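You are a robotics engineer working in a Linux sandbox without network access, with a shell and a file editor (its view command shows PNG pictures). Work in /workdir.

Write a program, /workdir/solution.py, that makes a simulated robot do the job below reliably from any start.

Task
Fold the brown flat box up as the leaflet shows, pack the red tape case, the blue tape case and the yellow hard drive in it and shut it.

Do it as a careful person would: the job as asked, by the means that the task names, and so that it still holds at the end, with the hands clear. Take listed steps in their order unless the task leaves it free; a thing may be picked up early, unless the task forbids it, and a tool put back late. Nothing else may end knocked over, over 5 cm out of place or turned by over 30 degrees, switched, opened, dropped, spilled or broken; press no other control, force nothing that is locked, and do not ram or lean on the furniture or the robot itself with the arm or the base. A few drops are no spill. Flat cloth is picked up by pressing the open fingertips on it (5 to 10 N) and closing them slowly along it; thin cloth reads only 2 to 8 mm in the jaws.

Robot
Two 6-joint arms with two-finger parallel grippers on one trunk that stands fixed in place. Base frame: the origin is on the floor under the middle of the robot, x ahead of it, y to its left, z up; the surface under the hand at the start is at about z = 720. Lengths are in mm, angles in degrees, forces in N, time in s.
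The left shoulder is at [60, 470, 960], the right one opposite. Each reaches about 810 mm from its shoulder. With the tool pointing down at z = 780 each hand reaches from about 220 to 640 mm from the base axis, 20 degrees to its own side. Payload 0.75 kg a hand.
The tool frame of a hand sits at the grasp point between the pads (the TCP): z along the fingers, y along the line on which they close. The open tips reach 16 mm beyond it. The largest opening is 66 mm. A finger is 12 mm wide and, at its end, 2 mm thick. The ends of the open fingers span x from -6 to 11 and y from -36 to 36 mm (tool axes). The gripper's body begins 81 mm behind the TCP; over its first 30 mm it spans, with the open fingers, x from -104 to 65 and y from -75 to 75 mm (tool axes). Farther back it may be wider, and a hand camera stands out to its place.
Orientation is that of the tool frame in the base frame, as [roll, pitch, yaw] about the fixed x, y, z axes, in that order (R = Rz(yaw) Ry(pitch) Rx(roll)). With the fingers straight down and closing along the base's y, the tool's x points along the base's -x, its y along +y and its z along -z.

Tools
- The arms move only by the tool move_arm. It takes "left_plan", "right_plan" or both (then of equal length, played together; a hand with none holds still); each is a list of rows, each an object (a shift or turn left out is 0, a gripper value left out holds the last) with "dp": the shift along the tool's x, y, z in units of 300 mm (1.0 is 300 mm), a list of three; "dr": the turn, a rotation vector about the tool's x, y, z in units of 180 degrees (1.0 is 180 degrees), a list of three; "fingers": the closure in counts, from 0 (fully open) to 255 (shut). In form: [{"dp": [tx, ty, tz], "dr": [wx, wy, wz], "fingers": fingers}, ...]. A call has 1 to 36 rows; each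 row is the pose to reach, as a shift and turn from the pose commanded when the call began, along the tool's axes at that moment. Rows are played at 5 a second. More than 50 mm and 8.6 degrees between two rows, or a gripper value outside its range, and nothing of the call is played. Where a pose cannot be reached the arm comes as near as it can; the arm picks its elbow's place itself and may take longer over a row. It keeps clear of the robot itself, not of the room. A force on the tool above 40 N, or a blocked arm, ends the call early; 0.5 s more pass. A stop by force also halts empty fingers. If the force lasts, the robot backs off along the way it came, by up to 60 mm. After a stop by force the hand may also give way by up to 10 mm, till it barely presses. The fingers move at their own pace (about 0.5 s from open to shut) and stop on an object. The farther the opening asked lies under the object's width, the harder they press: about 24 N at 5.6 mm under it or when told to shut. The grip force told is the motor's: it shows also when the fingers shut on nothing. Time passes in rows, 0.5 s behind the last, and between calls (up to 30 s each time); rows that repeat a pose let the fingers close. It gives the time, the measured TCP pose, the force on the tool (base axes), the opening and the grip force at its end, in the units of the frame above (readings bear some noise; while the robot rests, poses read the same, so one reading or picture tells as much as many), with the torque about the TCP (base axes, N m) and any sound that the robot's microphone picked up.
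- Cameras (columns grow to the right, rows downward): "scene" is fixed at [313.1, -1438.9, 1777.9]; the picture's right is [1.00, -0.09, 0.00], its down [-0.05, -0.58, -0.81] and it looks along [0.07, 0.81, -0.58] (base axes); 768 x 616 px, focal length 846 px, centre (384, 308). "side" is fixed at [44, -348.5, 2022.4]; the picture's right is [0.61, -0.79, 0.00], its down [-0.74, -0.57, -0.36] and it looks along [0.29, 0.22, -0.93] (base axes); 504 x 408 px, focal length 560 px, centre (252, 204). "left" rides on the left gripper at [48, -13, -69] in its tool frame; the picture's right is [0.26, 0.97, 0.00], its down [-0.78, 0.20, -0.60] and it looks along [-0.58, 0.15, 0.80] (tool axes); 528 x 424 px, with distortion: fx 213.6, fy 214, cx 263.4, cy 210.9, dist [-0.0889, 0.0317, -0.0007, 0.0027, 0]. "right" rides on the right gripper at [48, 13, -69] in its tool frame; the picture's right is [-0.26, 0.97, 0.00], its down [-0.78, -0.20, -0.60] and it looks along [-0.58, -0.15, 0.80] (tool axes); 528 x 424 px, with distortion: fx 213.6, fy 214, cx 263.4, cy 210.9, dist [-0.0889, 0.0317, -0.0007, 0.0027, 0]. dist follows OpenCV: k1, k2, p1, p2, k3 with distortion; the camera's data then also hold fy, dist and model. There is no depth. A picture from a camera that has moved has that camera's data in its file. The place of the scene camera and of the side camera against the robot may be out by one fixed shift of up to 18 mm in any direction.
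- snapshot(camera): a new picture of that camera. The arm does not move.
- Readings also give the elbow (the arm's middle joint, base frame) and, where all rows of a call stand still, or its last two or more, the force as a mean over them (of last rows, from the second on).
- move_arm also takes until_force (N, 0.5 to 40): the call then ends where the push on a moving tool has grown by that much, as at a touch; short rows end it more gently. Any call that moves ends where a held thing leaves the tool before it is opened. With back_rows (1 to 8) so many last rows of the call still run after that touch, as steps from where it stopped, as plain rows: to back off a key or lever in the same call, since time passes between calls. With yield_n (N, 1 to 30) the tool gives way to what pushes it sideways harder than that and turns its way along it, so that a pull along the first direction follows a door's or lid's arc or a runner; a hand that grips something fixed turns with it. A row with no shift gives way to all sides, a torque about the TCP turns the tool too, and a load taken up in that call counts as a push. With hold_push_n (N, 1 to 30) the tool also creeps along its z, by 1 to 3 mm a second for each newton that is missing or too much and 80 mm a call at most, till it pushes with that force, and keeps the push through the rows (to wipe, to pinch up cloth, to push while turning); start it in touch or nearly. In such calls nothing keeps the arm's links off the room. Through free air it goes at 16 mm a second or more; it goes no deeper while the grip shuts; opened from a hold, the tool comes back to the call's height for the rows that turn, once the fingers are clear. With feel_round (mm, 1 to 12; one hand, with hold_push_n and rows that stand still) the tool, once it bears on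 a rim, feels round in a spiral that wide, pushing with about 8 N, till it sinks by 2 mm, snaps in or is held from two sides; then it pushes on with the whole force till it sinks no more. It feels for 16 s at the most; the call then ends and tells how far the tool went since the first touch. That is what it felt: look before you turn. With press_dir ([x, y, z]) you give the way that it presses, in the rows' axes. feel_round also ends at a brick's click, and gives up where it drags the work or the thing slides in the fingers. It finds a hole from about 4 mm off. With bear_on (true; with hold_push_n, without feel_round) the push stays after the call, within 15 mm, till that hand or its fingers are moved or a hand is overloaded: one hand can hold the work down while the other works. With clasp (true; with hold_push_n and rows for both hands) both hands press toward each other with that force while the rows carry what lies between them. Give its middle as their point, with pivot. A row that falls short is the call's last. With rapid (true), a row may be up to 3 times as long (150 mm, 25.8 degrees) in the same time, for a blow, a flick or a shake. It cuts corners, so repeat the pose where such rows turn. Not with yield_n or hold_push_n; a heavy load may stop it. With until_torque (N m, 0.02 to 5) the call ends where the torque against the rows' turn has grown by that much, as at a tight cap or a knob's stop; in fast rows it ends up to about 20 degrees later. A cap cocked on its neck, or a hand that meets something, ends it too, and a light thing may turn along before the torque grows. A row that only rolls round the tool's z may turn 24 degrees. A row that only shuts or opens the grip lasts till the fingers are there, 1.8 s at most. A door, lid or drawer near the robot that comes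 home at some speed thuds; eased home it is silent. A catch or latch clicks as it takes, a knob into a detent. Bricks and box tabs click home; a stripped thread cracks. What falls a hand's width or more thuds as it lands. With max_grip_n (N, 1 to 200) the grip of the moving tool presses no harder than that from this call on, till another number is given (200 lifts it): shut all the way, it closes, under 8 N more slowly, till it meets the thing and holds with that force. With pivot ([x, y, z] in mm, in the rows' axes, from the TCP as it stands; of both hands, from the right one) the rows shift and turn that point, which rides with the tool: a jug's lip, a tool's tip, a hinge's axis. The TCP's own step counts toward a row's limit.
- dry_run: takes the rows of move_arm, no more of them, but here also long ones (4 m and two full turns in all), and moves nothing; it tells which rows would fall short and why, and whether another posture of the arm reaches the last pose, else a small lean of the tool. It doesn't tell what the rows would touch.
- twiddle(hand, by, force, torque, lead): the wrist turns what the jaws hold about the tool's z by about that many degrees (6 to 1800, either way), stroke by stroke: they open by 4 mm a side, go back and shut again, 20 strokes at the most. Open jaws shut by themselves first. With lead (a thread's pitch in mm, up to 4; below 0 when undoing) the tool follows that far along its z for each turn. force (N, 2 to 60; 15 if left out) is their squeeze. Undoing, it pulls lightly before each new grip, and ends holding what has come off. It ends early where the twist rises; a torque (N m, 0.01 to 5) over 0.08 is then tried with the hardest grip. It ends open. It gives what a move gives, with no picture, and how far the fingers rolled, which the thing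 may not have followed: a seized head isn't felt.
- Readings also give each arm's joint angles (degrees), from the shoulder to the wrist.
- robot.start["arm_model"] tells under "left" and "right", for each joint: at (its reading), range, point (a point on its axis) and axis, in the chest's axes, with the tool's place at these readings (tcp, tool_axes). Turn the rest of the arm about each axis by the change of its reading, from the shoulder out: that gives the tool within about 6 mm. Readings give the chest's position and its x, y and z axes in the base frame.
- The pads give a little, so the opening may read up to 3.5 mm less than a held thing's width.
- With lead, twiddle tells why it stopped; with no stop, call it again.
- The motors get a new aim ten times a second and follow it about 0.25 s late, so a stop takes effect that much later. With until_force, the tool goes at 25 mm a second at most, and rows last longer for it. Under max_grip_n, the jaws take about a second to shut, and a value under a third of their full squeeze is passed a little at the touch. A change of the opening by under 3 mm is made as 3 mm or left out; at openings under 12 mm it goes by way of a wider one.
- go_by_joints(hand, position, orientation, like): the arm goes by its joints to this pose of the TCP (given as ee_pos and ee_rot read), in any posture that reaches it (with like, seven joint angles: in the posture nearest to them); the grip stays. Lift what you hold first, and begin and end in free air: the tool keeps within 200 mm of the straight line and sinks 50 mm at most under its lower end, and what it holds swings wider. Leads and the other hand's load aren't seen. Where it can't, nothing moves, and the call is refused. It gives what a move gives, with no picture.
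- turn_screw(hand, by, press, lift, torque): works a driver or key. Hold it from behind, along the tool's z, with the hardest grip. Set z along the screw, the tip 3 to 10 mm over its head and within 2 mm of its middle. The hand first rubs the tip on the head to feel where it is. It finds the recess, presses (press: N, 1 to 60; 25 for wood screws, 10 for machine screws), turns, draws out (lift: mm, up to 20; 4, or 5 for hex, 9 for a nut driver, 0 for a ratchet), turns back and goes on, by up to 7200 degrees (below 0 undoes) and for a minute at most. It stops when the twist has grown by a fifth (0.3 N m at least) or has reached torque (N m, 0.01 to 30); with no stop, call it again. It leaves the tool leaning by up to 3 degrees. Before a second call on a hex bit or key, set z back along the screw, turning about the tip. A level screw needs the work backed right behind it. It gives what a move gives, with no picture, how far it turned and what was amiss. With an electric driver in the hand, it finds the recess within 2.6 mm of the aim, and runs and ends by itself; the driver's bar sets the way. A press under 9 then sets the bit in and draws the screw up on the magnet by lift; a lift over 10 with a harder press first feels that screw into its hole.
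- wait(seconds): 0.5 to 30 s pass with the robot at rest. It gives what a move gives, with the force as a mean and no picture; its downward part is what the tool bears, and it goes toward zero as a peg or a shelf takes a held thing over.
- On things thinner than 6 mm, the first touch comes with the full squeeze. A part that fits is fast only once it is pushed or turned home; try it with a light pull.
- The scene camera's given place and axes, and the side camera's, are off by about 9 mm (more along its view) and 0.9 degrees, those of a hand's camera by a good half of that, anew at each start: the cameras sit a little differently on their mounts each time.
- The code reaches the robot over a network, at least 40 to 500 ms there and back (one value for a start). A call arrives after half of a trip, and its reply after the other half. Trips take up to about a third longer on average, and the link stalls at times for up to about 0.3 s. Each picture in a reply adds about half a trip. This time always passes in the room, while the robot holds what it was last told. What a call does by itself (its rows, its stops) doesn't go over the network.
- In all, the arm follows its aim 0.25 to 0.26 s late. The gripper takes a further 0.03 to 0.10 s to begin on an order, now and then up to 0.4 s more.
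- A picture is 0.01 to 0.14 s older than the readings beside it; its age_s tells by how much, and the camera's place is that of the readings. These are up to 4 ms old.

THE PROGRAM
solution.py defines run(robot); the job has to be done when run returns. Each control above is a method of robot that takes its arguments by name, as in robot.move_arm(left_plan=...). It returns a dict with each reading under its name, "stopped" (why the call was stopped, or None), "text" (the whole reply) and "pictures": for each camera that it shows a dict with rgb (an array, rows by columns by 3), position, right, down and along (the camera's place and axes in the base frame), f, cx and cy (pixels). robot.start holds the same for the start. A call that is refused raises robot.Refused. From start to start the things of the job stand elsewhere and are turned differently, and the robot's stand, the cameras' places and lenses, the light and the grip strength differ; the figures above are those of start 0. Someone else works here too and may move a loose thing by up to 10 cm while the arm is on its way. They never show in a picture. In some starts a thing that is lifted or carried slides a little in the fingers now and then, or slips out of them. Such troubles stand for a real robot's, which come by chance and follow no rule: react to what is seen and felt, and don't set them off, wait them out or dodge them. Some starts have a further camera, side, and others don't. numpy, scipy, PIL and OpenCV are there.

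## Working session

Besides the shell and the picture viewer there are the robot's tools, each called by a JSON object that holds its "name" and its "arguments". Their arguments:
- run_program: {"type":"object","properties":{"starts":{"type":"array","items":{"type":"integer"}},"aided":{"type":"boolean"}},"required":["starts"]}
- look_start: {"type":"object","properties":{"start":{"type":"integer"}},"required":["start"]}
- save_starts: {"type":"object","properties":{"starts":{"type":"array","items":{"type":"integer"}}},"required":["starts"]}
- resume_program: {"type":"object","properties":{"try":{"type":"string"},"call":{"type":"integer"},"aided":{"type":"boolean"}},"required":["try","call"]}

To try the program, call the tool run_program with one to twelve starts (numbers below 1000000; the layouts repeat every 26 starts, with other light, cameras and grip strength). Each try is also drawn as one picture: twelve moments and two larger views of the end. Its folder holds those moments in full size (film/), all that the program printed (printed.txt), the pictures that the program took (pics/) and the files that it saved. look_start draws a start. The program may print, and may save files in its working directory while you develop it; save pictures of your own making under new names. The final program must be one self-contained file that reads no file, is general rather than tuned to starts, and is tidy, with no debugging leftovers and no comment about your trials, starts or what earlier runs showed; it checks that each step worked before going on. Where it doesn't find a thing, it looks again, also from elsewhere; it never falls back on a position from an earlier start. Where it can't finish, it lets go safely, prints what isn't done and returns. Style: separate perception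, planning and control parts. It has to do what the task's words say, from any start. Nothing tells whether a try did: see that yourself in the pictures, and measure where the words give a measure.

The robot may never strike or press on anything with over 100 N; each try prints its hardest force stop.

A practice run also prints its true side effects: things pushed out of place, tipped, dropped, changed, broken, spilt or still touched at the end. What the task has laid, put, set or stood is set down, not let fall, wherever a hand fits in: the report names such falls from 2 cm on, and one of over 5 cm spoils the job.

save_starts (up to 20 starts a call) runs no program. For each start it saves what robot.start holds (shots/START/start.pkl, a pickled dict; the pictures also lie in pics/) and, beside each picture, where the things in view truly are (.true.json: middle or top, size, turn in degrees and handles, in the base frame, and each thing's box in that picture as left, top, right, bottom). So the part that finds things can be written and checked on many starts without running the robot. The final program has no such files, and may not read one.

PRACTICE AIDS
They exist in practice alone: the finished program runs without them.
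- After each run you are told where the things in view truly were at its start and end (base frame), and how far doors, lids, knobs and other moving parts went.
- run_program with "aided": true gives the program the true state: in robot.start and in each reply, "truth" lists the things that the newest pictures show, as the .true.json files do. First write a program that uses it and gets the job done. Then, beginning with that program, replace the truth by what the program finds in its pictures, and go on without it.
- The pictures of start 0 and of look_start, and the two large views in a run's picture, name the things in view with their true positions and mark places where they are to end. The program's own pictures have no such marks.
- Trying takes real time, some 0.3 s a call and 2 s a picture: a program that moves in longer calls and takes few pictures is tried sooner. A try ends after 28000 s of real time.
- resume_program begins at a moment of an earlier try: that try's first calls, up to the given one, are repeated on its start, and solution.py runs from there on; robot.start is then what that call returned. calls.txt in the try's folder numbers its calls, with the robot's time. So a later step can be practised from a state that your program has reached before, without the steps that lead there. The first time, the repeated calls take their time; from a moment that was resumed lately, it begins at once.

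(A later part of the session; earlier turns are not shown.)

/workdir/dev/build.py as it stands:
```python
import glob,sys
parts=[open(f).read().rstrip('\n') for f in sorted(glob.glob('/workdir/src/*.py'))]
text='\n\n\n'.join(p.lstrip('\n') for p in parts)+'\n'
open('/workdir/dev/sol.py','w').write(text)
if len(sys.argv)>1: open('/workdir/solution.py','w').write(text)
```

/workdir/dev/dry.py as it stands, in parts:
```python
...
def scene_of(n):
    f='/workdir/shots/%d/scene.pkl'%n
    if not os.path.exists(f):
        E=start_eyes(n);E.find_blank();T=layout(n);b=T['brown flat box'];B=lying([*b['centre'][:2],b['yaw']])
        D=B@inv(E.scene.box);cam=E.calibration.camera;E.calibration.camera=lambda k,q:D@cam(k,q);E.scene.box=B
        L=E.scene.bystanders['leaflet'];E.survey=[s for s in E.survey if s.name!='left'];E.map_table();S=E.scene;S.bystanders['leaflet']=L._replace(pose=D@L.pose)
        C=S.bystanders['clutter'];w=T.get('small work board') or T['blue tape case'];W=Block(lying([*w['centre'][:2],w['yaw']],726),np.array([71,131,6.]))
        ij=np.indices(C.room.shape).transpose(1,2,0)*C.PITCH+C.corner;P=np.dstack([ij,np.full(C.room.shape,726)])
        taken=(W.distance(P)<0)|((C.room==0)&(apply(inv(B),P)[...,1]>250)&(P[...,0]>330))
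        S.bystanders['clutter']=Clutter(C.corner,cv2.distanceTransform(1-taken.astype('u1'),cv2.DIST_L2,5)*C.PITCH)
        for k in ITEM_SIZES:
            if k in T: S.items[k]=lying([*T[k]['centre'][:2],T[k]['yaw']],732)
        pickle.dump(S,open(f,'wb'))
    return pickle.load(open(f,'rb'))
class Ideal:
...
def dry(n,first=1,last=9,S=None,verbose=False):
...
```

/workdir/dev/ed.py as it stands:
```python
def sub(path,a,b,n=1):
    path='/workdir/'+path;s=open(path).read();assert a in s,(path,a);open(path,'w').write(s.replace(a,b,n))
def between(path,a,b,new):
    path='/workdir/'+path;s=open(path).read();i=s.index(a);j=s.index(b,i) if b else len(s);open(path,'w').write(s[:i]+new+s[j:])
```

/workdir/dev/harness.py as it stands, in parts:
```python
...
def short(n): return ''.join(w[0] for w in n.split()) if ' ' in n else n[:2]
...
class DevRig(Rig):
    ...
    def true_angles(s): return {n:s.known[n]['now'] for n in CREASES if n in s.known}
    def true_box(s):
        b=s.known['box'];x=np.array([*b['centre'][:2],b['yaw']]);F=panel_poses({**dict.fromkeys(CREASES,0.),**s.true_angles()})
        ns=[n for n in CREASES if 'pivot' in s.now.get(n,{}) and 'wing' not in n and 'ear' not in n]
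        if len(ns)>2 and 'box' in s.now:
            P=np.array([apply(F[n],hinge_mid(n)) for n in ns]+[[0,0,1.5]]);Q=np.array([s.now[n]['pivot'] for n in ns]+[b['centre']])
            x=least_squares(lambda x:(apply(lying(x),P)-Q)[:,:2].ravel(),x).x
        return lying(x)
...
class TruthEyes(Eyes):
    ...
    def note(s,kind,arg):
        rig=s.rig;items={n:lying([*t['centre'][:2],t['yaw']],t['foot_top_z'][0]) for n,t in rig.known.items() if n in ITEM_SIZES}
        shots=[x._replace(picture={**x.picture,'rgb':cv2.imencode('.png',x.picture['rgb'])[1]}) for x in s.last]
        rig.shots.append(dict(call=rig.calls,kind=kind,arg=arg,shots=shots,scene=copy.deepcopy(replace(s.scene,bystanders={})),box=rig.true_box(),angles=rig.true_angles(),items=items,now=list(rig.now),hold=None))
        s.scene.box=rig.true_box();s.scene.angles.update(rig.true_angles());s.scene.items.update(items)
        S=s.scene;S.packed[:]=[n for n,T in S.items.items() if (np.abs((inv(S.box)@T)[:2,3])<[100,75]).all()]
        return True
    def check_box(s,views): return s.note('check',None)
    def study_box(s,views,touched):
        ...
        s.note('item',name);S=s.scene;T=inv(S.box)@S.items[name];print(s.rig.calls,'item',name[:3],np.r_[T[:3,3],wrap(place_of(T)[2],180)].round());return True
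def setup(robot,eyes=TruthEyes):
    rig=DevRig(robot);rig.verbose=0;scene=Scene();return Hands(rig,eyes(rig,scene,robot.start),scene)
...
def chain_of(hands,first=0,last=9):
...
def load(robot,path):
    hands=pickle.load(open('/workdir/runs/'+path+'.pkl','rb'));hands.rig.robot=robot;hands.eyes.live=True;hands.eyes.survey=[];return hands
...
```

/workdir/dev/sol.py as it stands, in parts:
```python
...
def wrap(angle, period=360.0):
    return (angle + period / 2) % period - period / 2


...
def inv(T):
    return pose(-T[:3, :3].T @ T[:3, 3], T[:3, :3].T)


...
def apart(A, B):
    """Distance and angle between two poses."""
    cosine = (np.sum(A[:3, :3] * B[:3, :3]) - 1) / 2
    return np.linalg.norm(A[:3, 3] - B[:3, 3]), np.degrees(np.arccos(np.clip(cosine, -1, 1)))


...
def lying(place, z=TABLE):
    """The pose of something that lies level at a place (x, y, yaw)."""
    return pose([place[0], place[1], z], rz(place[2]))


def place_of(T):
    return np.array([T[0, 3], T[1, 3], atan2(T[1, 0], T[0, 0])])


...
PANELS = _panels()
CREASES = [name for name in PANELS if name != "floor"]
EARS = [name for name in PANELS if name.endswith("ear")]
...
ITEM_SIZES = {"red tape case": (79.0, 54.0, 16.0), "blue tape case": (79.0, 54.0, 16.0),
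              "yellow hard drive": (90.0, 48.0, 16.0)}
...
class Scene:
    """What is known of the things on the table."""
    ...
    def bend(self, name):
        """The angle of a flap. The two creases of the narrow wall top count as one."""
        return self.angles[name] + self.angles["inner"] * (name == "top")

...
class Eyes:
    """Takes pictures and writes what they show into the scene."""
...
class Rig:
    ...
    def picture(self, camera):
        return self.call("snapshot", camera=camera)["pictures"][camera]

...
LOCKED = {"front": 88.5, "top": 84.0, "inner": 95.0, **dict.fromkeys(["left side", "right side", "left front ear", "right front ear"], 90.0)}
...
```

```bash
cd /workdir/dev; export OMP_NUM_THREADS=1 OPENBLAS_NUM_THREADS=1; cat > /tmp/e1.py <<'E'
from ed import *
sub('dev/dry.py',"    return pickle.load(open(f,'rb'))","    S=pickle.load(open(f,'rb'));S.worked=set();S.fast=set();return S")
sub('dev/dry.py',"        return True\n    def place_item","            if n=='front' and len(touched)==3: A.update(LOCKED)\n            if n.endswith('side') and A[n]>80: A.update({e:-40. for e in EARS if PANELS[e].parent==n})\n        return True\n    def place_item")
# harness: real perception drives, the truth is only compared
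sub('dev/harness.py',"def setup(",'''class Watched(TruthEyes):
    """real perception drives; the truth, if there is any, is printed beside it"""
    bias=None
    def note(s,kind,arg,ok,before):
        rig=s.rig;S=s.scene;shots=[x._replace(picture={**x.picture,'rgb':cv2.imencode('.png',x.picture['rgb'])[1]}) for x in s.last];true='box' in rig.known
        items={n:lying([*t['centre'][:2],t['yaw']],t['foot_top_z'][0]) for n,t in rig.known.items() if n in ITEM_SIZES}
        rig.shots.append(dict(call=rig.calls,kind=kind,arg=arg,shots=shots,scene=before,after=s.copy(),ok=ok,box=rig.true_box() if true else S.box,angles=rig.true_angles() if true else dict(S.angles),items=items,now=list(rig.now),hold=None))
        if not true: return '',{}
        e=wrap(place_of(S.box)-place_of(rig.true_box()));s.bias=e if s.bias is None else s.bias
        return ('' if (np.abs(e-s.bias)<[2.5,2.5,1]).all() else 'ERR%s'%(e-s.bias).round()),rig.true_angles()
    def copy(s): return copy.deepcopy(replace(s.scene,bystanders={}))
    def check_box(s,views):
        b=s.copy();ok=Eyes.check_box(s,views);e,_=s.note('check',None,ok,b);d=apart(b.box,s.scene.box)
        if e or not ok or d[0]>6: print(s.rig.calls,'check',ok,e,'moved %.0f'%d[0])
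        return ok
    def study_box(s,views,touched):
        b=s.copy();ok=Eyes.study_box(s,views,touched);e,T=s.note('study',touched,ok,b);S=s.scene;d=apart(b.box,S.box);true=Scene(angles={**S.angles,**T})
        f=lambda n:'%s%s=%.0f'%('*'*(n in touched),short(n),S.bend(n))+('(%.0f)'%true.bend(n) if abs(true.bend(n)-S.bend(n))>4 else '')
        print(s.rig.calls,'t%.0f'%s.rig.t,*[f(n) for n in CREASES if n!='inner' and (n in touched or abs(true.bend(n)-S.bend(n))>12 or abs(b.bend(n)-S.bend(n))>8)],e,'' if ok else 'DOUBT','box %s'%place_of(S.box).round() if d[0]>8 or d[1]>3 else '');return ok
    def place_item(s,name,views):
        if not s.live: return Eyes.place_item(s,name,views)
        b=s.copy();ok=Eyes.place_item(s,name,views);s.note('item',name,ok,b);S=s.scene;g=lambda B,T:np.r_[(inv(B)@T)[:3,3],wrap(place_of(inv(B)@T)[2],180)].round()
        if name not in S.items: print(s.rig.calls,'item',name[:3],'not seen');return ok
        t=s.rig.shots[-1];a=g(S.box,S.items[name]);e=wrap(a-g(t['box'],t['items'][name]),180) if name in t['items'] else a*0
        print(s.rig.calls,'item',name[:3],a.astype(int),'' if ok else 'NOT SEEN','ERR%s'%e if np.abs(e).max()>3 else '');return ok
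def setup(''')
sub('dev/harness.py',"eyes=TruthEyes","eyes=Watched")
E
PYTHONPATH=.:$PYTHONPATH python3 /tmp/e1.py; python3 build.py; cat > ../solution.py <<'E'
import sys; sys.path.insert(0,'/workdir/dev')
from harness import *
@guard
def run(robot): chain_of(setup(robot))
E
time python3 dry.py
```

```text
 0 ok sim 923 cpu 35 in:  slide r [ 421. -185.  179.] by [-45.  45.   0.]| wall:  slide r [ 376. -152.  179.] by [-30.  45.  -8.]| flaps:  slide r [ 346. -107.  171.] by [15.  0. 24.]| box:turn 141.6217820161189
 1 ok sim 901 cpu 30 wall:  slide r [401. -94. 174.] by [-15.   0.  32.]  slide r [ 390. -102.  206.] by [  0.  45. -24.]| box:turn 137.52219157212298
 2 ok sim 1009 cpu 89 up:  slide r [ 498. -210.  188.] by [-75.   0.   0.]| in:  slide r [ 409. -212.  188.] by [-30.  30.   0.]  slide r [ 379. -182.  188.] by [15. 15. -8.]  slide r [ 394. -167.  180.] by [-45.   0.  16.]| wall:  slide r [ 352. -176.  196.] by [-45.  75. -24.]| flaps:  slide r [ 307. -101.  172.] by [30.  0. 32.]| ears:  slide r [ 312. -111.  204.] by [15.  0.  8.]| box:  slide r [ 327. -111.  212.] by [15. 45. -8.]| box:turn 137.71928193447368
 3 ok sim 944 cpu 30 in:  slide r [382. -82. 165.] by [15.  0.  8.]| wall:  slide r [397. -82. 173.] by [-30.  30. -16.]  slide l [373. -40. 157.] by [ 0. 30. -8.]| flaps:  slide l [373. -10. 149.] by [30.  0. 32.]| box:turn 133.1258061149477
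 4 FAIL sim 148 cpu 21 in:turn the right back ear in: no hand can get at the work|STOP could not turn the right back ear in
 5 ok sim 951 cpu 45 in:  slide r [ 465. -227.  154.] by [-60.  60.  32.]  slide r [ 405. -167.  186.] by [-75.   0.   0.]| wall:  slide r [ 331. -178.  186.] by [  0.  60. -40.]| flaps:  slide r [ 331. -118.  146.] by [60.  0. 40.]| ears:  slide r [ 369. -122.  186.] by [-15.  15.   0.]| box:turn 141.02436651156785
 6 ok sim 930 cpu 38 in:  slide r [ 428. -177.  171.] by [-15.  15.   8.]  slide r [ 413. -162.  179.] by [-45.   0.  24.]| wall:  slide r [ 371. -169.  203.] by [-30.  75. -32.]| flaps:  slide r [341. -94. 171.] by [45.  0. 16.]| box:turn 139.9453712758701
 7 ok sim 993 cpu 39 up:  slide r [426. -80. 185.] by [-30.   0.   0.]  slide r [396. -80. 185.] by [-15.   0. -16.]| in:  slide r [372. -78. 169.] by [15. 15.  8.]| wall:  slide r [387. -63. 177.] by [-30.   0. -24.]  slide r [362. -53. 153.] by [-15. -45.  32.]  slide r [347. -98. 185.] by [ 0. 15. -8.]| flaps:  slide r [347. -83. 177.] by [30.  0. 16.]| ears:  slide r [353. -89. 193.] by [ 0.  0. -8.]| box:turn 140.0612531639702
 8 ok sim 965 cpu 44 up:  slide r [ 439. -119.  182.] by [-15. -15. -16.]| in:  slide r [ 414. -132.  166.] by [-15.  15.  16.]| wall:  slide r [ 399. -117.  182.] by [-15. -15.   8.]  slide r [ 386. -143.  190.] by [-15.  60. -16.]| flaps:  slide r [371. -83. 174.] by [30.  0.  8.]| box:turn 138.49425389315607
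 9 FAIL sim 68 cpu 7 up:  slide l [396. -19. 189.] by [  0. -15.   0.]fold the right side up: no hand can get at the work|fold the right side up: no hand can get at the work|STOP could not fold the right side up
10 ok sim 965 cpu 28 in:  slide r [389. -98. 166.] by [15. 15.  8.]| wall:  slide r [404. -83. 174.] by [-45.  30. -16.]  slide r [364. -41. 158.] by [  0. -60.  32.]  slide r [ 364. -101.  190.] by [ 0. 30. -8.]| flaps:  slide r [364. -71. 182.] by [15.  0.  8.]| box:turn 138.74405869330292
11 ok sim 944 cpu 29 in:  slide r [ 410. -121.  155.] by [-15.   0.  24.]| wall:  slide r [ 395. -121.  179.] by [-15. -15.   8.]  slide r [ 382. -148.  187.] by [-30.  45. -16.]| flaps:  slide r [ 352. -103.  171.] by [15.  0. 24.]| box:turn 141.14673950891472
12 ok sim 954 cpu 31 in:  slide r [ 417. -152.  176.] by [-45. -15.  24.]| wall:  slide r [ 375. -176.  200.] by [  0.  30. -64.]| flaps:  slide r [ 375. -146.  136.] by [45.  0. 40.]| ears:  slide r [ 401. -147.  176.] by [-15.  45.  16.]| box:turn 138.27449280221504
13 FAIL sim 846 cpu 94 up:  slide r [ 431. -169.  188.] by [-15.   0.  -8.]| in:  slide r [ 403. -169.  180.] by [-30.  30.   8.]| wall:  slide r [ 375. -150.  188.] by [-15.  75.  -8.]| flaps:  slide r [360. -75. 180.] by [ 0.  0. 16.]| ears:  slide r [336. -83. 196.] by [30. 15.  0.]| box:pack the yellow hard drive: no hand can get at the work|pack the yellow hard drive: no hand can get at the work|STOP could not pack the yellow hard drive
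14 ok sim 944 cpu 33 in:  slide r [ 395. -244.  150.] by [-45.  45.  48.]  slide r [ 350. -199.  198.] by [ 30.   0. -32.]  slide r [ 380. -199.  166.] by [-60.  15.  32.]| wall:  slide r [ 322. -193.  198.] by [  0.  60. -48.]| flaps:  slide r [ 322. -133.  150.] by [30.  0. 48.]| box:turn 142.65797609253136
15 ok sim 990 cpu 26 up:  slide r [ 448. -176.  189.] by [-15.   0. -16.]| in:  slide r [ 421. -175.  173.] by [-30.   0.   8.]  slide r [ 391. -175.  181.] by [-45. -15.  32.]| wall:  slide r [ 349. -195.  213.] by [-30.  60. -64.]| flaps:  slide r [ 319. -135.  149.] by [60.  0. 40.]| ears:  slide r [ 357. -139.  189.] by [-15.  15.   0.]| box:  slide r [ 342. -124.  189.] by [-15.  15.   8.]| box:turn 141.77285641672395
16 ok sim 929 cpu 24 up:  slide r [397. -71. 173.] by [30.  0.  0.]| wall:  slide r [407. -69. 173.] by [-30. -45.  24.]  slide r [ 380. -123.  197.] by [-15.  30. -24.]| flaps:  slide r [365. -93. 173.] by [15.  0. 16.]| box:turn 140.1354523016182
17 ok sim 986 cpu 33 up:  slide r [400. -77. 182.] by [15.  0.  0.]  slide r [405. -77. 182.] by [  0.   0. -16.]| in:  slide r [395. -75. 166.] by [15.  0.  8.]| wall:  slide r [410. -75. 174.] by [-30.  30. -16.]  slide l [384. -33. 158.] by [ 0. 30. -8.]| flaps:  slide l [384.  -3. 150.] by [45.  0. 24.]| box:turn 130.58066297990467
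18 ok sim 951 cpu 68 in:  slide r [ 470. -216.  164.] by [-90.  45.  32.]  slide r [ 380. -171.  196.] by [-15.   0. -24.]  slide r [ 365. -171.  172.] by [-30.   0.  16.]| wall:  slide r [ 336. -182.  188.] by [  0.  75. -40.]| flaps:  slide r [ 336. -107.  148.] by [45.  0. 40.]| box:turn 140.85368487500438
19 FAIL sim 780 cpu 108 up:  slide r [ 473. -260.  191.] by [-45.   0.   0.]| in:  slide r [ 415. -263.  191.] by [-45.  75.  -8.]  slide r [ 370. -188.  183.] by [  0.   0. -16.]  slide r [ 370. -188.  167.] by [-45.  15.  32.]| wall:  slide r [ 328. -181.  199.] by [  0.  60. -32.]| flaps:  slide r [ 328. -121.  167.] by [45.  0. 24.]| box:pack the red tape case: no hand can get at the work|pack the red tape case: no hand can get at the work|STOP could not pack the red tape case
20 ok sim 937 cpu 26 up:  slide l [395. -31. 181.] by [  0.   0. -16.]| in:  slide r [388. -29. 165.] by [15. 15.  8.]| wall:  slide l [405.   2. 173.] by [-15.   0. -24.]| flaps:  slide l [390.   2. 149.] by [45.  0. 24.]| box:turn 129.69782879203152
21 ok sim 923 cpu 23 up:  slide r [ 450. -101.  184.] by [-60. -45.   0.]| wall:  slide r [ 378. -158.  184.] by [ 0. 90.  0.]| flaps:  slide r [378. -68. 184.] by [0. 0. 8.]| box:turn 138.57393409899552
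22 ok sim 929 cpu 39 up:  slide r [ 454. -130.  187.] by [-60. -30.   0.]| in:  slide r [ 381. -161.  187.] by [-15.  15.   0.]| wall:  slide r [ 367. -157.  187.] by [-15.  75.  -8.]| flaps:  slide r [352. -82. 179.] by [15.  0. 16.]| box:turn 139.96513914096883
23 ok sim 965 cpu 39 in:  slide r [ 396. -165.  167.] by [-15.  15.  16.]  slide r [ 381. -150.  183.] by [-30.   0.   0.]| wall:  slide r [ 351. -162.  183.] by [ 15.  15. -48.]| flaps:  slide r [ 366. -147.  135.] by [60.  0. 40.]| ears:  slide r [ 406. -148.  175.] by [-30.  45.  16.]| box:turn 139.03692546828452
24 ok sim 947 cpu 30 in:  slide r [ 384. -123.  151.] by [15.  0. 32.]| wall:  slide r [ 399. -123.  183.] by [  0. -15.   8.]  slide r [ 401. -149.  191.] by [-15.  60. -16.]| flaps:  slide r [386. -89. 175.] by [15.  0.  8.]| box:turn 138.88028505470365
25 ok sim 941 cpu 43 in:  slide r [ 431. -182.  159.] by [-45.  45.  24.]| wall:  slide r [ 386. -149.  183.] by [ 15.  15. -40.]| flaps:  slide r [ 401. -134.  143.] by [45.  0. 24.]| ears:  slide r [ 429. -136.  167.] by [-45.  45.  24.]| box:turn 137.789417158585
real	9m2.689s
user	17m3.927s
sys	0m18.440s
```

{"name": "run_program", "arguments": {"starts": [1,3,5,6,7,8], "aided": true}}

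```text
start 1: the program ran to its end; ended at 696 s after 433 calls; force stops 0; side effects: none; picture: runs/059_start1/film.png
truly, at the start (base frame, mm): brown flat box middle [421.0, -96.0, 721.0], turned 174.0 degrees; red tape case middle [363.0, 358.0, 740.0], turned 25.0 degrees; brown flat box inside top [421.0, -98.0, 723.0], turned 174.0 degrees; blue tape case middle [398.0, 281.0, 740.0], turned 25.0 degrees; yellow hard drive middle [434.0, 204.0, 740.0], turned 25.0 degrees; brown flat box right front ear middle [309.0, 16.0, 721.0], turned to -0.0 degrees (shut 90.0, open 0.0); brown flat box right side middle [298.0, -84.0, 721.0], turned to 0.0 degrees (shut 90.0, open 0.0); brown flat box front wall middle [431.0, 2.0, 721.0], turned to -0.0 degrees (shut 90.0, open 0.0); brown flat box wall top middle [433.0, 26.0, 721.0], turned to -0.0 degrees (shut 90.0, open 0.0); brown flat box inner wall middle [436.0, 51.0, 721.0], turned to 0.0 degrees (shut 90.0, open 0.0); small work board middle [398.0, 281.0, 726.0], turned 25.0 degrees; brown flat box right back ear middle [289.0, -181.0, 721.0], turned to 0.0 degrees (shut 90.0, open 0.0); brown flat box back wall middle [411.0, -194.0, 721.0], turned to -0.0 degrees (shut 90.0, open 0.0); brown flat box left front ear middle [553.0, -9.0, 721.0], turned to -0.0 degrees (shut 90.0, open 0.0); brown flat box left side middle [543.0, -109.0, 721.0], turned to 0.0 degrees (shut 90.0, open 0.0); brown flat box left back ear middle [533.0, -206.0, 721.0], turned to 0.0 degrees (shut 90.0, open 0.0)
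truly, at the end (base frame, mm): brown flat box middle [356.0, -104.0, 722.0], turned -163.0 degrees; red tape case middle [363.0, 358.0, 740.0], turned 25.0 degrees; brown flat box inside top [356.0, -105.0, 723.0], turned -163.0 degrees; blue tape case middle [398.0, 281.0, 740.0], turned 25.0 degrees; yellow hard drive middle [434.0, 204.0, 740.0], turned 25.0 degrees; brown flat box right lid wing middle [306.0, -323.0, 722.0], turned to 0.1 degrees (shut 90.0, open 0.0); red synthesiser plug middle [441.0, -414.0, 727.0], turned -90.0 degrees; brown flat box lid flap middle [439.0, -371.0, 722.0], turned to 0.0 degrees (shut 90.0, open 0.0); red synthesiser plug middle [441.0, -456.0, 727.0], turned -90.0 degrees; small work board middle [398.0, 281.0, 726.0], turned 25.0 degrees; brown flat box right back ear middle [303.0, -204.0, 746.0], turned to 73.4 degrees (shut 90.0, open 0.0); brown flat box lid middle [413.0, -286.0, 721.0], turned to 0.0 degrees (shut 90.0, open 0.0); blue synthesiser plug middle [441.0, -498.0, 727.0], turned -90.0 degrees; blue synthesiser plug middle [441.0, -540.0, 727.0], turned -90.0 degrees; brown flat box back wall middle [385.0, -197.0, 722.0], turned to -0.1 degrees (shut 90.0, open 0.0); yellow synthesiser plug middle [441.0, -582.0, 727.0], turned -90.0 degrees
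truly, parts that move: brown flat box right front ear turns from 90 (shut) to 0 (open) degrees: -0 at the start, -65.8 to 123.7 on the way, 68.7 at the end; brown flat box right side turns from 90 (shut) to 0 (open) degrees: 0 at the start, 0 to 156.6 on the way, 83 at the end; brown flat box front wall turns from 90 (shut) to 0 (open) degrees: -0 at the start, -0.3 to 0.5 on the way, 0 at the end; brown flat box wall top turns from 90 (shut) to 0 (open) degrees: -0 at the start, -0 to 89.6 on the way, 48.7 at the end; brown flat box inner wall turns from 90 (shut) to 0 (open) degrees: 0 at the start, -1.3 to 14.4 on the way, 1.1 at the end; brown flat box right back ear turns from 90 (shut) to 0 (open) degrees: 0 at the start, -65.8 to 133.7 on the way, 73.4 at the end; brown flat box back wall turns from 90 (shut) to 0 (open) degrees: -0 at the start, -0.5 to 0.3 on the way, -0.1 at the end; brown flat box left front ear turns from 90 (shut) to 0 (open) degrees: -0 at the start, -28.3 to 124.5 on the way, 68.4 at the end

start 3: the program ran to its end; ended at 1312 s after 864 calls; force stops 0; side effects: none; picture: runs/059_start3/film.png
truly, at the start (base frame, mm): brown flat box middle [396.0, -86.0, 721.0], turned 165.0 degrees; red tape case middle [419.0, 315.0, 740.0], turned 68.0 degrees; brown flat box inside top [395.0, -87.0, 723.0], turned 165.0 degrees; blue tape case middle [498.0, 284.0, 740.0], turned 68.0 degrees; yellow hard drive middle [576.0, 252.0, 740.0], turned 68.0 degrees; brown flat box right side middle [277.0, -54.0, 721.0], turned to 0.0 degrees (shut 90.0, open 0.0); brown flat box front wall middle [421.0, 9.0, 721.0], turned to -0.0 degrees (shut 90.0, open 0.0); brown flat box back wall middle [371.0, -181.0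, 721.0], turned to -0.0 degrees (shut 90.0, open 0.0); brown flat box right front ear middle [302.0, 43.0, 721.0], turned to -0.0 degrees (shut 90.0, open 0.0); brown flat box right back ear middle [252.0, -149.0, 721.0], turned to 0.0 degrees (shut 90.0, open 0.0); brown flat box wall top middle [427.0, 34.0, 721.0], turned to -0.0 degrees (shut 90.0, open 0.0); brown flat box inner wall middle [433.0, 57.0, 721.0], turned to 0.0 degrees (shut 90.0, open 0.0); brown flat box left side middle [515.0, -117.0, 721.0], turned to 0.0 degrees (shut 90.0, open 0.0); small work board middle [498.0, 284.0, 726.0], turned 68.0 degrees; brown flat box left front ear middle [540.0, -20.0, 721.0], turned to -0.0 degrees (shut 90.0, open 0.0); brown flat box left back ear middle [490.0, -211.0, 721.0], turned to 0.0 degrees (shut 90.0, open 0.0)
truly, at the end (base frame, mm): brown flat box middle [422.0, -85.0, 721.0], turned -165.0 degrees; brown flat box inside top [423.0, -86.0, 723.0], turned -165.0 degrees; red synthesiser plug middle [443.0, -435.0, 727.0], turned -80.0 degrees; red synthesiser plug middle [441.0, -456.0, 727.0], turned -90.0 degrees; blue synthesiser plug middle [441.0, -498.0, 727.0], turned -90.0 degrees; blue synthesiser plug middle [441.0, -540.0, 727.0], turned -90.0 degrees; brown flat box right back ear middle [366.0, -175.0, 743.0], turned to 89.3 degrees (shut 90.0, open 0.0); small work board middle [498.0, 284.0, 726.0], turned 68.0 degrees; yellow synthesiser plug middle [441.0, -582.0, 727.0], turned -90.0 degrees; brown flat box back wall middle [442.0, -160.0, 743.0], turned to 87.2 degrees (shut 90.0, open 0.0); yellow synthesiser plug middle [441.0, -624.0, 727.0], turned -90.0 degrees; brown flat box right lid wing middle [340.0, -110.0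, 753.0], turned to 134.9 degrees (shut 90.0, open 0.0); brown flat box right side middle [324.0, -110.0, 743.0], turned to 89.1 degrees (shut 90.0, open 0.0); red synthesiser lead middle [580.0, -437.0, 723.0]; green synthesiser plug middle [441.0, -666.0, 727.0], turned -90.0 degrees; brown flat box lid middle [424.0, -91.0, 765.0], turned to 92.6 degrees (shut 90.0, open 0.0)
truly, parts that move: brown flat box right side turns from 90 (shut) to 0 (open) degrees: 0 at the start, 0 to 158.4 on the way, 89.1 at the end; brown flat box front wall turns from 90 (shut) to 0 (open) degrees: -0 at the start, -0.3 to 90.5 on the way, 37.6 at the end; brown flat box back wall turns from 90 (shut) to 0 (open) degrees: -0 at the start, -0.9 to 90.6 on the way, 87.2 at the end; brown flat box right front ear turns from 90 (shut) to 0 (open) degrees: -0 at the start, -71.3 to 129.4 on the way, 84.7 at the end; brown flat box right back ear turns from 90 (shut) to 0 (open) degrees: 0 at the start, -71.3 to 162.8 on the way, 89.3 at the end; brown flat box wall top turns from 90 (shut) to 0 (open) degrees: -0 at the start, -0 to 121.5 on the way, 64.9 at the end; brown flat box inner wall turns from 90 (shut) to 0 (open) degrees: 0 at the start, -2.7 to 98.1 on the way, 53.5 at the end; brown flat box left side turns from 90 (shut) to 0 (open) degrees: 0 at the start, 0 to 160.1 on the way, 89.1 at the end

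start 5: the program ran to its end; ended at 554 s after 364 calls; force stops 0; side effects: none; picture: runs/059_start5/film.png
truly, at the start (base frame, mm): brown flat box middle [481.0, -235.0, 721.0], turned 154.0 degrees; red tape case middle [437.0, 91.0, 740.0], turned -158.0 degrees; brown flat box inside top [481.0, -236.0, 723.0], turned 154.0 degrees; blue tape case middle [405.0, 170.0, 740.0], turned -158.0 degrees; yellow hard drive middle [373.0, 248.0, 740.0], turned -158.0 degrees; brown flat box right front ear middle [415.0, -91.0, 721.0], turned to -0.0 degrees (shut 90.0, open 0.0); brown flat box right side middle [371.0, -181.0, 721.0], turned to 0.0 degrees (shut 90.0, open 0.0); brown flat box front wall middle [524.0, -147.0, 721.0], turned to -0.0 degrees (shut 90.0, open 0.0); brown flat box wall top middle [535.0, -124.0, 721.0], turned to -0.0 degrees (shut 90.0, open 0.0); brown flat box right back ear middle [328.0, -269.0, 721.0], turned to 0.0 degrees (shut 90.0, open 0.0); brown flat box inner wall middle [546.0, -102.0, 721.0], turned to 0.0 degrees (shut 90.0, open 0.0); brown flat box back wall middle [438.0, -323.0, 721.0], turned to -0.0 degrees (shut 90.0, open 0.0); small work board middle [405.0, 170.0, 726.0], turned -158.0 degrees; brown flat box right lid wing middle [295.0, -360.0, 721.0], turned to 0.0 degrees (shut 90.0, open 0.0); brown flat box left front ear middle [636.0, -198.0, 721.0], turned to -0.0 degrees (shut 90.0, open 0.0); brown flat box left side middle [592.0, -289.0, 721.0], turned to 0.0 degrees (shut 90.0, open 0.0)
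truly, at the end (base frame, mm): brown flat box middle [367.0, -169.0, 722.0], turned -153.0 degrees; red tape case middle [437.0, 91.0, 740.0], turned -158.0 degrees; brown flat box inside top [368.0, -171.0, 723.0], turned -153.0 degrees; blue tape case middle [405.0, 170.0, 740.0], turned -158.0 degrees; yellow hard drive middle [373.0, 248.0, 740.0], turned -158.0 degrees; brown flat box right lid wing middle [354.0, -394.0, 722.0], turned to 0.2 degrees (shut 90.0, open 0.0); brown flat box right back ear middle [331.0, -277.0, 746.0], turned to 73.2 degrees (shut 90.0, open 0.0); brown flat box right side middle [275.0, -216.0, 743.0], turned to 83.3 degrees (shut 90.0, open 0.0); brown flat box lid middle [454.0, -340.0, 721.0], turned to 0.1 degrees (shut 90.0, open 0.0); brown flat box back wall middle [412.0, -257.0, 722.0], turned to -0.1 degrees (shut 90.0, open 0.0); brown flat box lid flap middle [494.0, -419.0, 722.0], turned to 0.0 degrees (shut 90.0, open 0.0); brown flat box left back ear middle [481.0, -203.0, 749.0], turned to 71.8 degrees (shut 90.0, open 0.0); brown flat box right front ear middle [260.0, -131.0, 746.0], turned to 69.8 degrees (shut 90.0, open 0.0); small work board middle [405.0, 170.0, 726.0], turned -158.0 degrees; red synthesiser plug middle [541.0, -514.0, 727.0], turned -90.0 degrees; brown flat box left lid wing middle [556.0, -291.0, 722.0], turned to 0.1 degrees (shut 90.0, open 0.0)
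truly, parts that move: brown flat box right front ear turns from 90 (shut) to 0 (open) degrees: -0 at the start, -72.7 to 125.7 on the way, 69.8 at the end; brown flat box right side turns from 90 (shut) to 0 (open) degrees: 0 at the start, 0 to 158.8 on the way, 83.3 at the end; brown flat box front wall turns from 90 (shut) to 0 (open) degrees: -0 at the start, -0.2 to 0.4 on the way, 0 at the end; brown flat box wall top turns from 90 (shut) to 0 (open) degrees: -0 at the start, -0 to 125.4 on the way, 69.8 at the end; brown flat box right back ear turns from 90 (shut) to 0 (open) degrees: 0 at the start, -72.7 to 131.7 on the way, 73.2 at the end; brown flat box inner wall turns from 90 (shut) to 0 (open) degrees: 0 at the start, -1.3 to 14.4 on the way, 1.4 at the end; brown flat box back wall turns from 90 (shut) to 0 (open) degrees: -0 at the start, -0.4 to 0.2 on the way, -0.1 at the end; brown flat box right lid wing turns from 90 (shut) to 0 (open) degrees: 0 at the start, 0 to 0.2 on the way, 0.2 at the end

start 6: the program ran to its end; ended at 677 s after 450 calls; force stops 0; side effects: none; picture: runs/059_start6/film.png
truly, at the start (base frame, mm): brown flat box middle [449.0, -180.0, 721.0], turned 171.0 degrees; red tape case middle [450.0, 107.0, 740.0], turned -129.0 degrees; brown flat box inside top [449.0, -182.0, 723.0], turned 171.0 degrees; blue tape case middle [384.0, 161.0, 740.0], turned -129.0 degrees; yellow hard drive middle [318.0, 214.0, 740.0], turned -129.0 degrees; small work board middle [384.0, 161.0, 726.0], turned -129.0 degrees; brown flat box right side middle [327.0, -160.0, 721.0], turned to 0.0 degrees (shut 90.0, open 0.0); brown flat box right front ear middle [343.0, -61.0, 721.0], turned to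 -0.0 degrees (shut 90.0, open 0.0); brown flat box right back ear middle [312.0, -257.0, 721.0], turned to 0.0 degrees (shut 90.0, open 0.0); brown flat box inner wall middle [472.0, -34.0, 721.0], turned to 0.0 degrees (shut 90.0, open 0.0); brown flat box front wall middle [465.0, -83.0, 721.0], turned to -0.0 degrees (shut 90.0, open 0.0); brown flat box wall top middle [468.0, -58.0, 721.0], turned to -0.0 degrees (shut 90.0, open 0.0); brown flat box back wall middle [433.0, -277.0, 721.0], turned to -0.0 degrees (shut 90.0, open 0.0); brown flat box right lid wing middle [306.0, -354.0, 721.0], turned to 0.0 degrees (shut 90.0, open 0.0); brown flat box lid middle [418.0, -369.0, 721.0], turned to 0.0 degrees (shut 90.0, open 0.0); brown flat box left side middle [570.0, -200.0, 721.0], turned to 0.0 degrees (shut 90.0, open 0.0)
truly, at the end (base frame, mm): brown flat box middle [376.0, -159.0, 722.0], turned -156.0 degrees; red tape case middle [450.0, 107.0, 740.0], turned -129.0 degrees; brown flat box inside top [377.0, -161.0, 723.0], turned -156.0 degrees; blue tape case middle [384.0, 161.0, 740.0], turned -129.0 degrees; yellow hard drive middle [318.0, 214.0, 740.0], turned -129.0 degrees; brown flat box right lid wing middle [351.0, -383.0, 722.0], turned to 0.0 degrees (shut 90.0, open 0.0); brown flat box right back ear middle [336.0, -265.0, 744.0], turned to 74.1 degrees (shut 90.0, open 0.0); brown flat box right side middle [282.0, -201.0, 743.0], turned to 86.4 degrees (shut 90.0, open 0.0); brown flat box lid middle [453.0, -334.0, 721.0], turned to 0.1 degrees (shut 90.0, open 0.0); brown flat box back wall middle [416.0, -249.0, 722.0], turned to -0.1 degrees (shut 90.0, open 0.0); brown flat box lid flap middle [489.0, -415.0, 722.0],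 turned to 0.0 degrees (shut 90.0, open 0.0); red synthesiser plug middle [491.0, -514.0, 727.0], turned -90.0 degrees; small work board middle [384.0, 161.0, 726.0], turned -129.0 degrees; red synthesiser plug middle [491.0, -556.0, 727.0], turned -90.0 degrees; brown flat box left back ear middle [480.0, -200.0, 744.0], turned to 75.6 degrees (shut 90.0, open 0.0); brown flat box right front ear middle [272.0, -115.0, 745.0], turned to 69.7 degrees (shut 90.0, open 0.0)
truly, parts that move: brown flat box right side turns from 90 (shut) to 0 (open) degrees: 0 at the start, 0 to 159.5 on the way, 86.4 at the end; brown flat box right front ear turns from 90 (shut) to 0 (open) degrees: -0 at the start, -75.1 to 125.1 on the way, 69.7 at the end; brown flat box right back ear turns from 90 (shut) to 0 (open) degrees: 0 at the start, -42.2 to 132.3 on the way, 74.1 at the end; brown flat box inner wall turns from 90 (shut) to 0 (open) degrees: 0 at the start, -1.3 to 14.4 on the way, 1 at the end; brown flat box front wall turns from 90 (shut) to 0 (open) degrees: -0 at the start, -0.2 to 0.4 on the way, 0 at the end; brown flat box wall top turns from 90 (shut) to 0 (open) degrees: -0 at the start, -0 to 91.2 on the way, 48.8 at the end; brown flat box back wall turns from 90 (shut) to 0 (open) degrees: -0 at the start, -0.2 to 0.3 on the way, -0.1 at the end; brown flat box right lid wing turns from 90 (shut) to 0 (open) degrees: 0 at the start, 0 to 0.1 on the way, 0 at the end

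start 7: the program ran to its end; ended at 1231 s after 783 calls; force stops 0; side effects: none; picture: runs/059_start7/film.png
truly, at the start (base frame, mm): brown flat box middle [438.0, -79.0, 721.0], turned -175.0 degrees; red tape case middle [446.0, 200.0, 740.0], turned -106.0 degrees; brown flat box inside top [439.0, -81.0, 723.0], turned -175.0 degrees; blue tape case middle [364.0, 223.0, 740.0], turned -106.0 degrees; yellow hard drive middle [282.0, 246.0, 740.0], turned -106.0 degrees; brown flat box right side middle [316.0, -91.0, 721.0], turned to 0.0 degrees (shut 90.0, open 0.0); brown flat box right back ear middle [325.0, -188.0, 721.0], turned to 0.0 degrees (shut 90.0, open 0.0); brown flat box right front ear middle [306.0, 9.0, 721.0], turned to -0.0 degrees (shut 90.0, open 0.0); brown flat box back wall middle [448.0, -177.0, 721.0], turned to -0.0 degrees (shut 90.0, open 0.0); small work board middle [364.0, 223.0, 726.0], turned -106.0 degrees; brown flat box front wall middle [429.0, 19.0, 721.0], turned to -0.0 degrees (shut 90.0, open 0.0); brown flat box right lid wing middle [344.0, -283.0, 721.0], turned to 0.0 degrees (shut 90.0, open 0.0); brown flat box wall top middle [427.0, 43.0, 721.0], turned to -0.0 degrees (shut 90.0, open 0.0); brown flat box lid middle [456.0, -270.0, 721.0], turned to 0.0 degrees (shut 90.0, open 0.0); brown flat box inner wall middle [424.0, 68.0, 721.0], turned to 0.0 degrees (shut 90.0, open 0.0); brown flat box left side middle [561.0, -68.0, 721.0], turned to 0.0 degrees (shut 90.0, open 0.0)
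truly, at the end (base frame, mm): brown flat box middle [393.0, -60.0, 721.0], turned -172.0 degrees; red tape case middle [329.0, -75.0, 731.0], turned -82.0 degrees; brown flat box inside top [393.0, -62.0, 723.0], turned -172.0 degrees; blue tape case middle [456.0, -56.0, 731.0], turned -82.0 degrees; yellow hard drive middle [394.0, -66.0, 731.0], turned -82.0 degrees; red synthesiser plug middle [441.0, -414.0, 727.0], turned -90.0 degrees; red synthesiser plug middle [441.0, -456.0, 727.0], turned -90.0 degrees; blue synthesiser plug middle [441.0, -498.0, 727.0], turned -90.0 degrees; small work board middle [364.0, 223.0, 726.0], turned -106.0 degrees; blue synthesiser plug middle [441.0, -540.0, 727.0], turned -90.0 degrees; yellow synthesiser plug middle [441.0, -582.0, 727.0], turned -90.0 degrees; brown flat box right back ear middle [327.0, -144.0, 743.0], turned to 89.4 degrees (shut 90.0, open 0.0); brown flat box back wall middle [404.0, -137.0, 743.0], turned to 87.2 degrees (shut 90.0, open 0.0); yellow synthesiser plug middle [441.0, -624.0, 727.0], turned -90.0 degrees; red synthesiser lead middle [580.0, -435.0, 723.0]; brown flat box right lid wing middle [297.0, -79.0, 745.0], turned to 90.4 degrees (shut 90.0, open 0.0)
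truly, parts that move: brown flat box right side turns from 90 (shut) to 0 (open) degrees: 0 at the start, 0 to 159.5 on the way, 90 at the end; brown flat box right back ear turns from 90 (shut) to 0 (open) degrees: 0 at the start, -74.9 to 164.1 on the way, 89.4 at the end; brown flat box right front ear turns from 90 (shut) to 0 (open) degrees: -0 at the start, -74.9 to 130.3 on the way, 89.5 at the end; brown flat box back wall turns from 90 (shut) to 0 (open) degrees: -0 at the start, -0.3 to 90.6 on the way, 87.2 at the end; brown flat box front wall turns from 90 (shut) to 0 (open) degrees: -0 at the start, -0.8 to 90.6 on the way, 89.3 at the end; brown flat box right lid wing turns from 90 (shut) to 0 (open) degrees: 0 at the start, 0 to 160.5 on the way, 90.4 at the end; brown flat box wall top turns from 90 (shut) to 0 (open) degrees: -0 at the start, -0 to 120.9 on the way, 85.3 at the end; brown flat box lid turns from 90 (shut) to 0 (open) degrees: 0 at the start, -0.3 to 95.5 on the way, 95.4 at the end

start 8: the program ran to its end; ended at 529 s after 567 calls; force stops 0; side effects: none; picture: runs/059_start8/film.png
truly, at the start (base frame, mm): brown flat box middle [451.0, -119.0, 721.0], turned -178.0 degrees; red tape case middle [480.0, 190.0, 740.0], turned -114.0 degrees; brown flat box inside top [451.0, -121.0, 723.0], turned -178.0 degrees; blue tape case middle [402.0, 225.0, 740.0], turned -114.0 degrees; yellow hard drive middle [325.0, 260.0, 740.0], turned -114.0 degrees; brown flat box right side middle [328.0, -123.0, 721.0], turned to 0.0 degrees (shut 90.0, open 0.0); brown flat box right front ear middle [325.0, -22.0, 721.0], turned to -0.0 degrees (shut 90.0, open 0.0); brown flat box front wall middle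 [448.0, -21.0, 721.0], turned to -0.0 degrees (shut 90.0, open 0.0); brown flat box wall top middle [448.0, 4.0, 721.0], turned to -0.0 degrees (shut 90.0, open 0.0); brown flat box inner wall middle [447.0, 28.0, 721.0], turned to 0.0 degrees (shut 90.0, open 0.0); brown flat box right back ear middle [331.0, -220.0, 721.0], turned to 0.0 degrees (shut 90.0, open 0.0); small work board middle [402.0, 225.0, 726.0], turned -114.0 degrees; brown flat box back wall middle [454.0, -217.0, 721.0], turned to -0.0 degrees (shut 90.0, open 0.0); brown flat box left side middle [574.0, -116.0, 721.0], turned to 0.0 degrees (shut 90.0, open 0.0); brown flat box left front ear middle [571.0, -15.0, 721.0], turned to -0.0 degrees (shut 90.0, open 0.0); brown flat box right lid wing middle [343.0, -316.0, 721.0], turned to 0.0 degrees (shut 90.0, open 0.0)
truly, at the end (base frame, mm): brown flat box middle [406.0, -157.0, 721.0], turned -176.0 degrees; red tape case middle [480.0, 190.0, 740.0], turned -114.0 degrees; brown flat box inside top [406.0, -158.0, 723.0], turned -176.0 degrees; blue tape case middle [402.0, 225.0, 740.0], turned -114.0 degrees; yellow hard drive middle [325.0, 260.0, 740.0], turned -114.0 degrees; brown flat box right lid wing middle [307.0, -358.0, 722.0], turned to 0.6 degrees (shut 90.0, open 0.0); brown flat box right back ear middle [297.0, -256.0, 744.0], turned to -41.4 degrees (shut 90.0, open 0.0); brown flat box lid flap middle [426.0, -436.0, 722.0], turned to 0.0 degrees (shut 90.0, open 0.0); brown flat box lid middle [420.0, -348.0, 722.0], turned to -0.0 degrees (shut 90.0, open 0.0); brown flat box back wall middle [413.0, -255.0, 722.0], turned to 0.0 degrees (shut 90.0, open 0.0); small work board middle [402.0, 225.0, 726.0], turned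 -114.0 degrees; red synthesiser plug middle [491.0, -464.0, 727.0], turned -90.0 degrees; brown flat box right side middle [307.0, -164.0, 743.0], turned to 94.1 degrees (shut 90.0, open 0.0); red synthesiser plug middle [491.0, -506.0, 727.0], turned -90.0 degrees; blue synthesiser plug middle [491.0, -548.0, 727.0], turned -90.0 degrees; brown flat box left lid wing middle [533.0, -342.0, 722.0], turned to 0.0 degrees (shut 90.0, open 0.0)
truly, parts that move: brown flat box right side turns from 90 (shut) to 0 (open) degrees: 0 at the start, 0 to 159.2 on the way, 94.1 at the end; brown flat box right front ear turns from 90 (shut) to 0 (open) degrees: -0 at the start, -73.9 to -0 on the way, -41.3 at the end; brown flat box front wall turns from 90 (shut) to 0 (open) degrees: -0 at the start, -0 to 0.8 on the way, 0.8 at the end; brown flat box wall top turns from 90 (shut) to 0 (open) degrees: -0 at the start, -0.1 to -0 on the way, -0.1 at the end; brown flat box inner wall turns from 90 (shut) to 0 (open) degrees: 0 at the start, 0 to 0 on the way, -0 at the end; brown flat box right back ear turns from 90 (shut) to 0 (open) degrees: 0 at the start, -73.9 to 0.1 on the way, -41.4 at the end; brown flat box back wall turns from 90 (shut) to 0 (open) degrees: -0 at the start, -0 to 0.3 on the way, 0 at the end; brown flat box left side turns from 90 (shut) to 0 (open) degrees: 0 at the start, 0 to 89.3 on the way, 44.3 at the end
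```

```bash
cd /workdir; cat dev/show.sh; for s in 1 5 8; do echo "#### $s"; dev/show.sh 059 $s | cut -c1-170; done
```

```text
#!/bin/bash
# show.sh run n [from-pattern] [width]
echo "#### $1 $2"; grep -v '^ *$' /workdir/runs/$1_start$2/printed.txt | grep -v '^survey' | sed 's/; the commanded pose is now the measured one//; s/ look / /; s/ box \[/ [/; s/(the readings are from after the stop)//; s/a move ended early: //; s/the force on the tool passed its limit at/FORCE/' | sed -n "/${3:-.}/,\$p" | cut -c1-${4:-150} | uniq
#### 1
#### 059 1
box err [-0.1 -2.2 -0.2] items [ 1.6 -4.2  4.9 -0.7] [ 2.4 -2.4  0.8 -0.6] [ 2.7 -1.8 -1.9 -0.5]
== done round cpu 22 saved s0 at call 36 t 62.1
57 t106 *rs=18  DOUBT 
62 t110 *rs=-0(18)   
81 t143 *rs=6(33)   
the right side: the finger missed the edge
96 t169 *rs=32   
113 t189   
129 t224 *rs=90 rfe=-38 rbe=-34   
146 t255 *ls=18   
162 t279 *ls=43   
180 t314 *ls=93(88) lfe=-11 lbe=-14   
== done fold the sides up cpu 8 saved s1 at call 180 t 314.2
202 t346 *rbe=74   
213 t366 *lbe=73   
234 t403 *rfe=68   
253 t435 *lfe=70  DOUBT 
260 t444 *lfe=69   
== done turn the ears in cpu 7 saved s2 at call 260 t 443.9
278 t469   
298 t502 *to=5(10)   
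319 t538 *to=12   
336 t562 *to=22(29)   
352 t584 *to=19(38)   
368 t605 *to=23(39)   
384 t626 *to=27(42)   
400 t648 *to=28(46)   
416 t669 *to=30(48)   
432 t691 *to=33(50)   
STOPPED in lock the front wall : could not fold the top up
saved stop at call 432 t 691.2
#### 5
#### 059 5
box err [ 2.9  0.7 -0.1] items [2.3 1.3 0.3 0.3] [ 2.7  1.8 -0.8  0.1] [ 1.9  3.1 -2.   0.7]
== done round cpu 21 saved s0 at call 36 t 51.8
52 t86 *rs=16   
66 t102 *rs=37   
83 t132 *rs=91 rfe=-40 rbe=-39   
102 t160 *ls=16   
118 t179 *ls=35   
135 t208 *ls=92(87) lfe=-13 lbe=-11   
== done fold the sides up cpu 5 saved s1 at call 135 t 208.4
151 t239   
175 t267 *rbe=69(74)   
188 t285 *lbe=72   
209 t317 *rfe=70   
227 t347   
245 t370 ls=67 *lfe=71(62)  DOUBT 
252 t379 *lfe=63   
== done turn the ears in cpu 28 saved s2 at call 252 t 379.1
271 t407 *to=10   
292 t436 *to=20   
TEXT 302 stopped in row 12 (right hand): the held thing left the tool
TEXT 303 stopped in row 1 (right hand): the held thing left the tool
310 t458 *to=33(40)   
323 t473 *to=38(44)   
338 t490 *to=44(49)   
353 t515 *to=67   
lift the front wall: no hand can get at the work
357 t528   
lift the front wall: no hand can get at the work
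360 t528   
lift the front wall: no hand can get at the work
363 t528   
STOPPED in lock the front wall : could not lift the front wall
saved stop at call 363 t 527.6
#### 8
#### 059 8
box err [-2.8  4.4  0.6] items [-6.   4.3  0.2  0.3] [-5.9  3.1 -0.2  0.4] [-7.3  3.2 -7.   0.1]
== done round cpu 25 saved s0 at call 56 t 85.7
73 t114 *rs=18   
88 t133 *rs=39   
104 t150   
120 t180 *rs=92 rfe=89(-41)   
137 t209 rfe=90(-41) *ls=19   
153 t230 rfe=91(-41) rbe=-29(-41) *ls=42   
157 check False  moved 0
161 t236 rfe=92(-41) rbe=-27(-41)   
165 check False  moved 0
169 t242 rfe=92(-41) rbe=-24(-41)   
173 check False  moved 0
177 t248 rfe=92(-41) rbe=-19(-41)   
181 check False  moved 0
185 t254 rfe=92(-41) rbe=-16(-41)   
189 check False  moved 0
193 t260 rfe=92(-41) rbe=-14(-41)   
197 check False  moved 0
201 t266 rfe=92(-41) rbe=-14(-41)   
205 check False  moved 0
209 t271 rfe=92(-41) rbe=-14(-41)   
fold the left side up: things do not stay where they are seen
212 t271 rfe=92(-41) rbe=-14(-41)   
216 check False  moved 0
220 t279 rfe=92(-41) rbe=-14(-41)   
224 check False  moved 0
228 t285 rfe=92(-41) rbe=-14(-41)   
232 check False  moved 0
236 t291 rfe=92(-41) rbe=-14(-41)   
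240 check False  moved 0
244 t297 rfe=92(-41) rbe=-14(-41)   
248 check False  moved 0
252 t302 rfe=92(-41) rbe=-14(-41)   
256 check False  moved 0
260 t308 rfe=92(-41) rbe=-14(-41)   
264 check False  moved 0
268 t314 rfe=92(-41) rbe=-13(-41)   
fold the left side up: things do not stay where they are seen
271 t314 rfe=92(-41) rbe=-13(-41)   
275 check False  moved 0
279 t321 rfe=92(-41) rbe=-14(-41)   
283 check False  moved 0
287 t327 rfe=92(-41) rbe=-14(-41)   
291 check False  moved 0
295 t333 rfe=92(-41) rbe=-14(-41)   
299 check False  moved 0
303 t339 rfe=92(-41) rbe=-14(-41)   
307 check False  moved 0
311 t345 rfe=92(-41) rbe=-14(-41)   
315 check False  moved 0
319 t351 rfe=92(-41) rbe=-14(-41)   
323 check False  moved 0
327 t356 rfe=92(-41) rbe=-14(-41)   
fold the left side up: things do not stay where they are seen
330 t356 rfe=92(-41) rbe=-14(-41)   
334 check False  moved 0
338 t363 rfe=92(-41) rbe=-14(-41)   
342 check False  moved 0
346 t369 rfe=92(-41) rbe=-14(-41)   
350 check False  moved 0
354 t375 rfe=92(-41) rbe=-14(-41)   
358 check False  moved 0
362 t381 rfe=92(-41) rbe=-14(-41)   
366 check False  moved 0
370 t387 rfe=92(-41) rbe=-14(-41)   
374 check False  moved 0
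378 t393 rfe=92(-41) rbe=-14(-41)   
382 check False  moved 0
386 t399 rfe=92(-41) rbe=-14(-41)   
fold the left side up: things do not stay where they are seen
389 t399 rfe=92(-41) rbe=-14(-41)   
393 check False  moved 0
397 t406 rfe=92(-41) rbe=-15(-41)   
401 check False  moved 0
405 t412 rfe=92(-41) rbe=-14(-41)   
409 check False  moved 0
413 t418 rfe=92(-41) rbe=-14(-41)   
417 check False  moved 0
421 t423 rfe=92(-41) rbe=-14(-41)   
425 check False  moved 0
429 t429 rfe=92(-41) rbe=-14(-41)   
433 check False  moved 0
437 t435 rfe=92(-41) rbe=-15(-41)   
441 check False  moved 0
445 t441 rfe=92(-41) rbe=-15(-41)   
fold the left side up: things do not stay where they are seen
448 t441 rfe=92(-41) rbe=-15(-41)   
452 check False  moved 0
456 t448 rfe=92(-41) rbe=-15(-41)   
460 check False  moved 0
464 t454 rfe=92(-41) rbe=-14(-41)   
468 check False  moved 0
472 t459 rfe=92(-41) rbe=-14(-41)   
476 check False  moved 0
480 t465 rfe=92(-41) rbe=-15(-41)   
484 check False  moved 0
488 t471 rfe=92(-41) rbe=-15(-41)   
492 check False  moved 0
496 t477 rfe=92(-41) rbe=-14(-41)   
500 check False  moved 0
504 t483 rfe=92(-41) rbe=-15(-41)   
fold the left side up: things do not stay where they are seen
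507 t483 rfe=92(-41) rbe=-14(-41)   
511 check False  moved 0
515 t490 rfe=92(-41) rbe=-15(-41)   
519 check False  moved 0
523 t496 rfe=92(-41) rbe=-14(-41)   
527 check False  moved 0
531 t502 rfe=92(-41) rbe=-14(-41)   
535 check False  moved 0
539 t507 rfe=92(-41) rbe=-14(-41)   
543 check False  moved 0
547 t513 rfe=92(-41) rbe=-15(-41)   
551 check False  moved 0
555 t519 rfe=92(-41) rbe=-15(-41)   
559 check False  moved 0
563 t525 rfe=92(-41) rbe=-15(-41)   
fold the left side up: things do not stay where they are seen
566 t525 rfe=92(-41) rbe=-14(-41)   
STOPPED in fold the sides up : could not fold the left side up
saved stop at call 566 t 524.8
```

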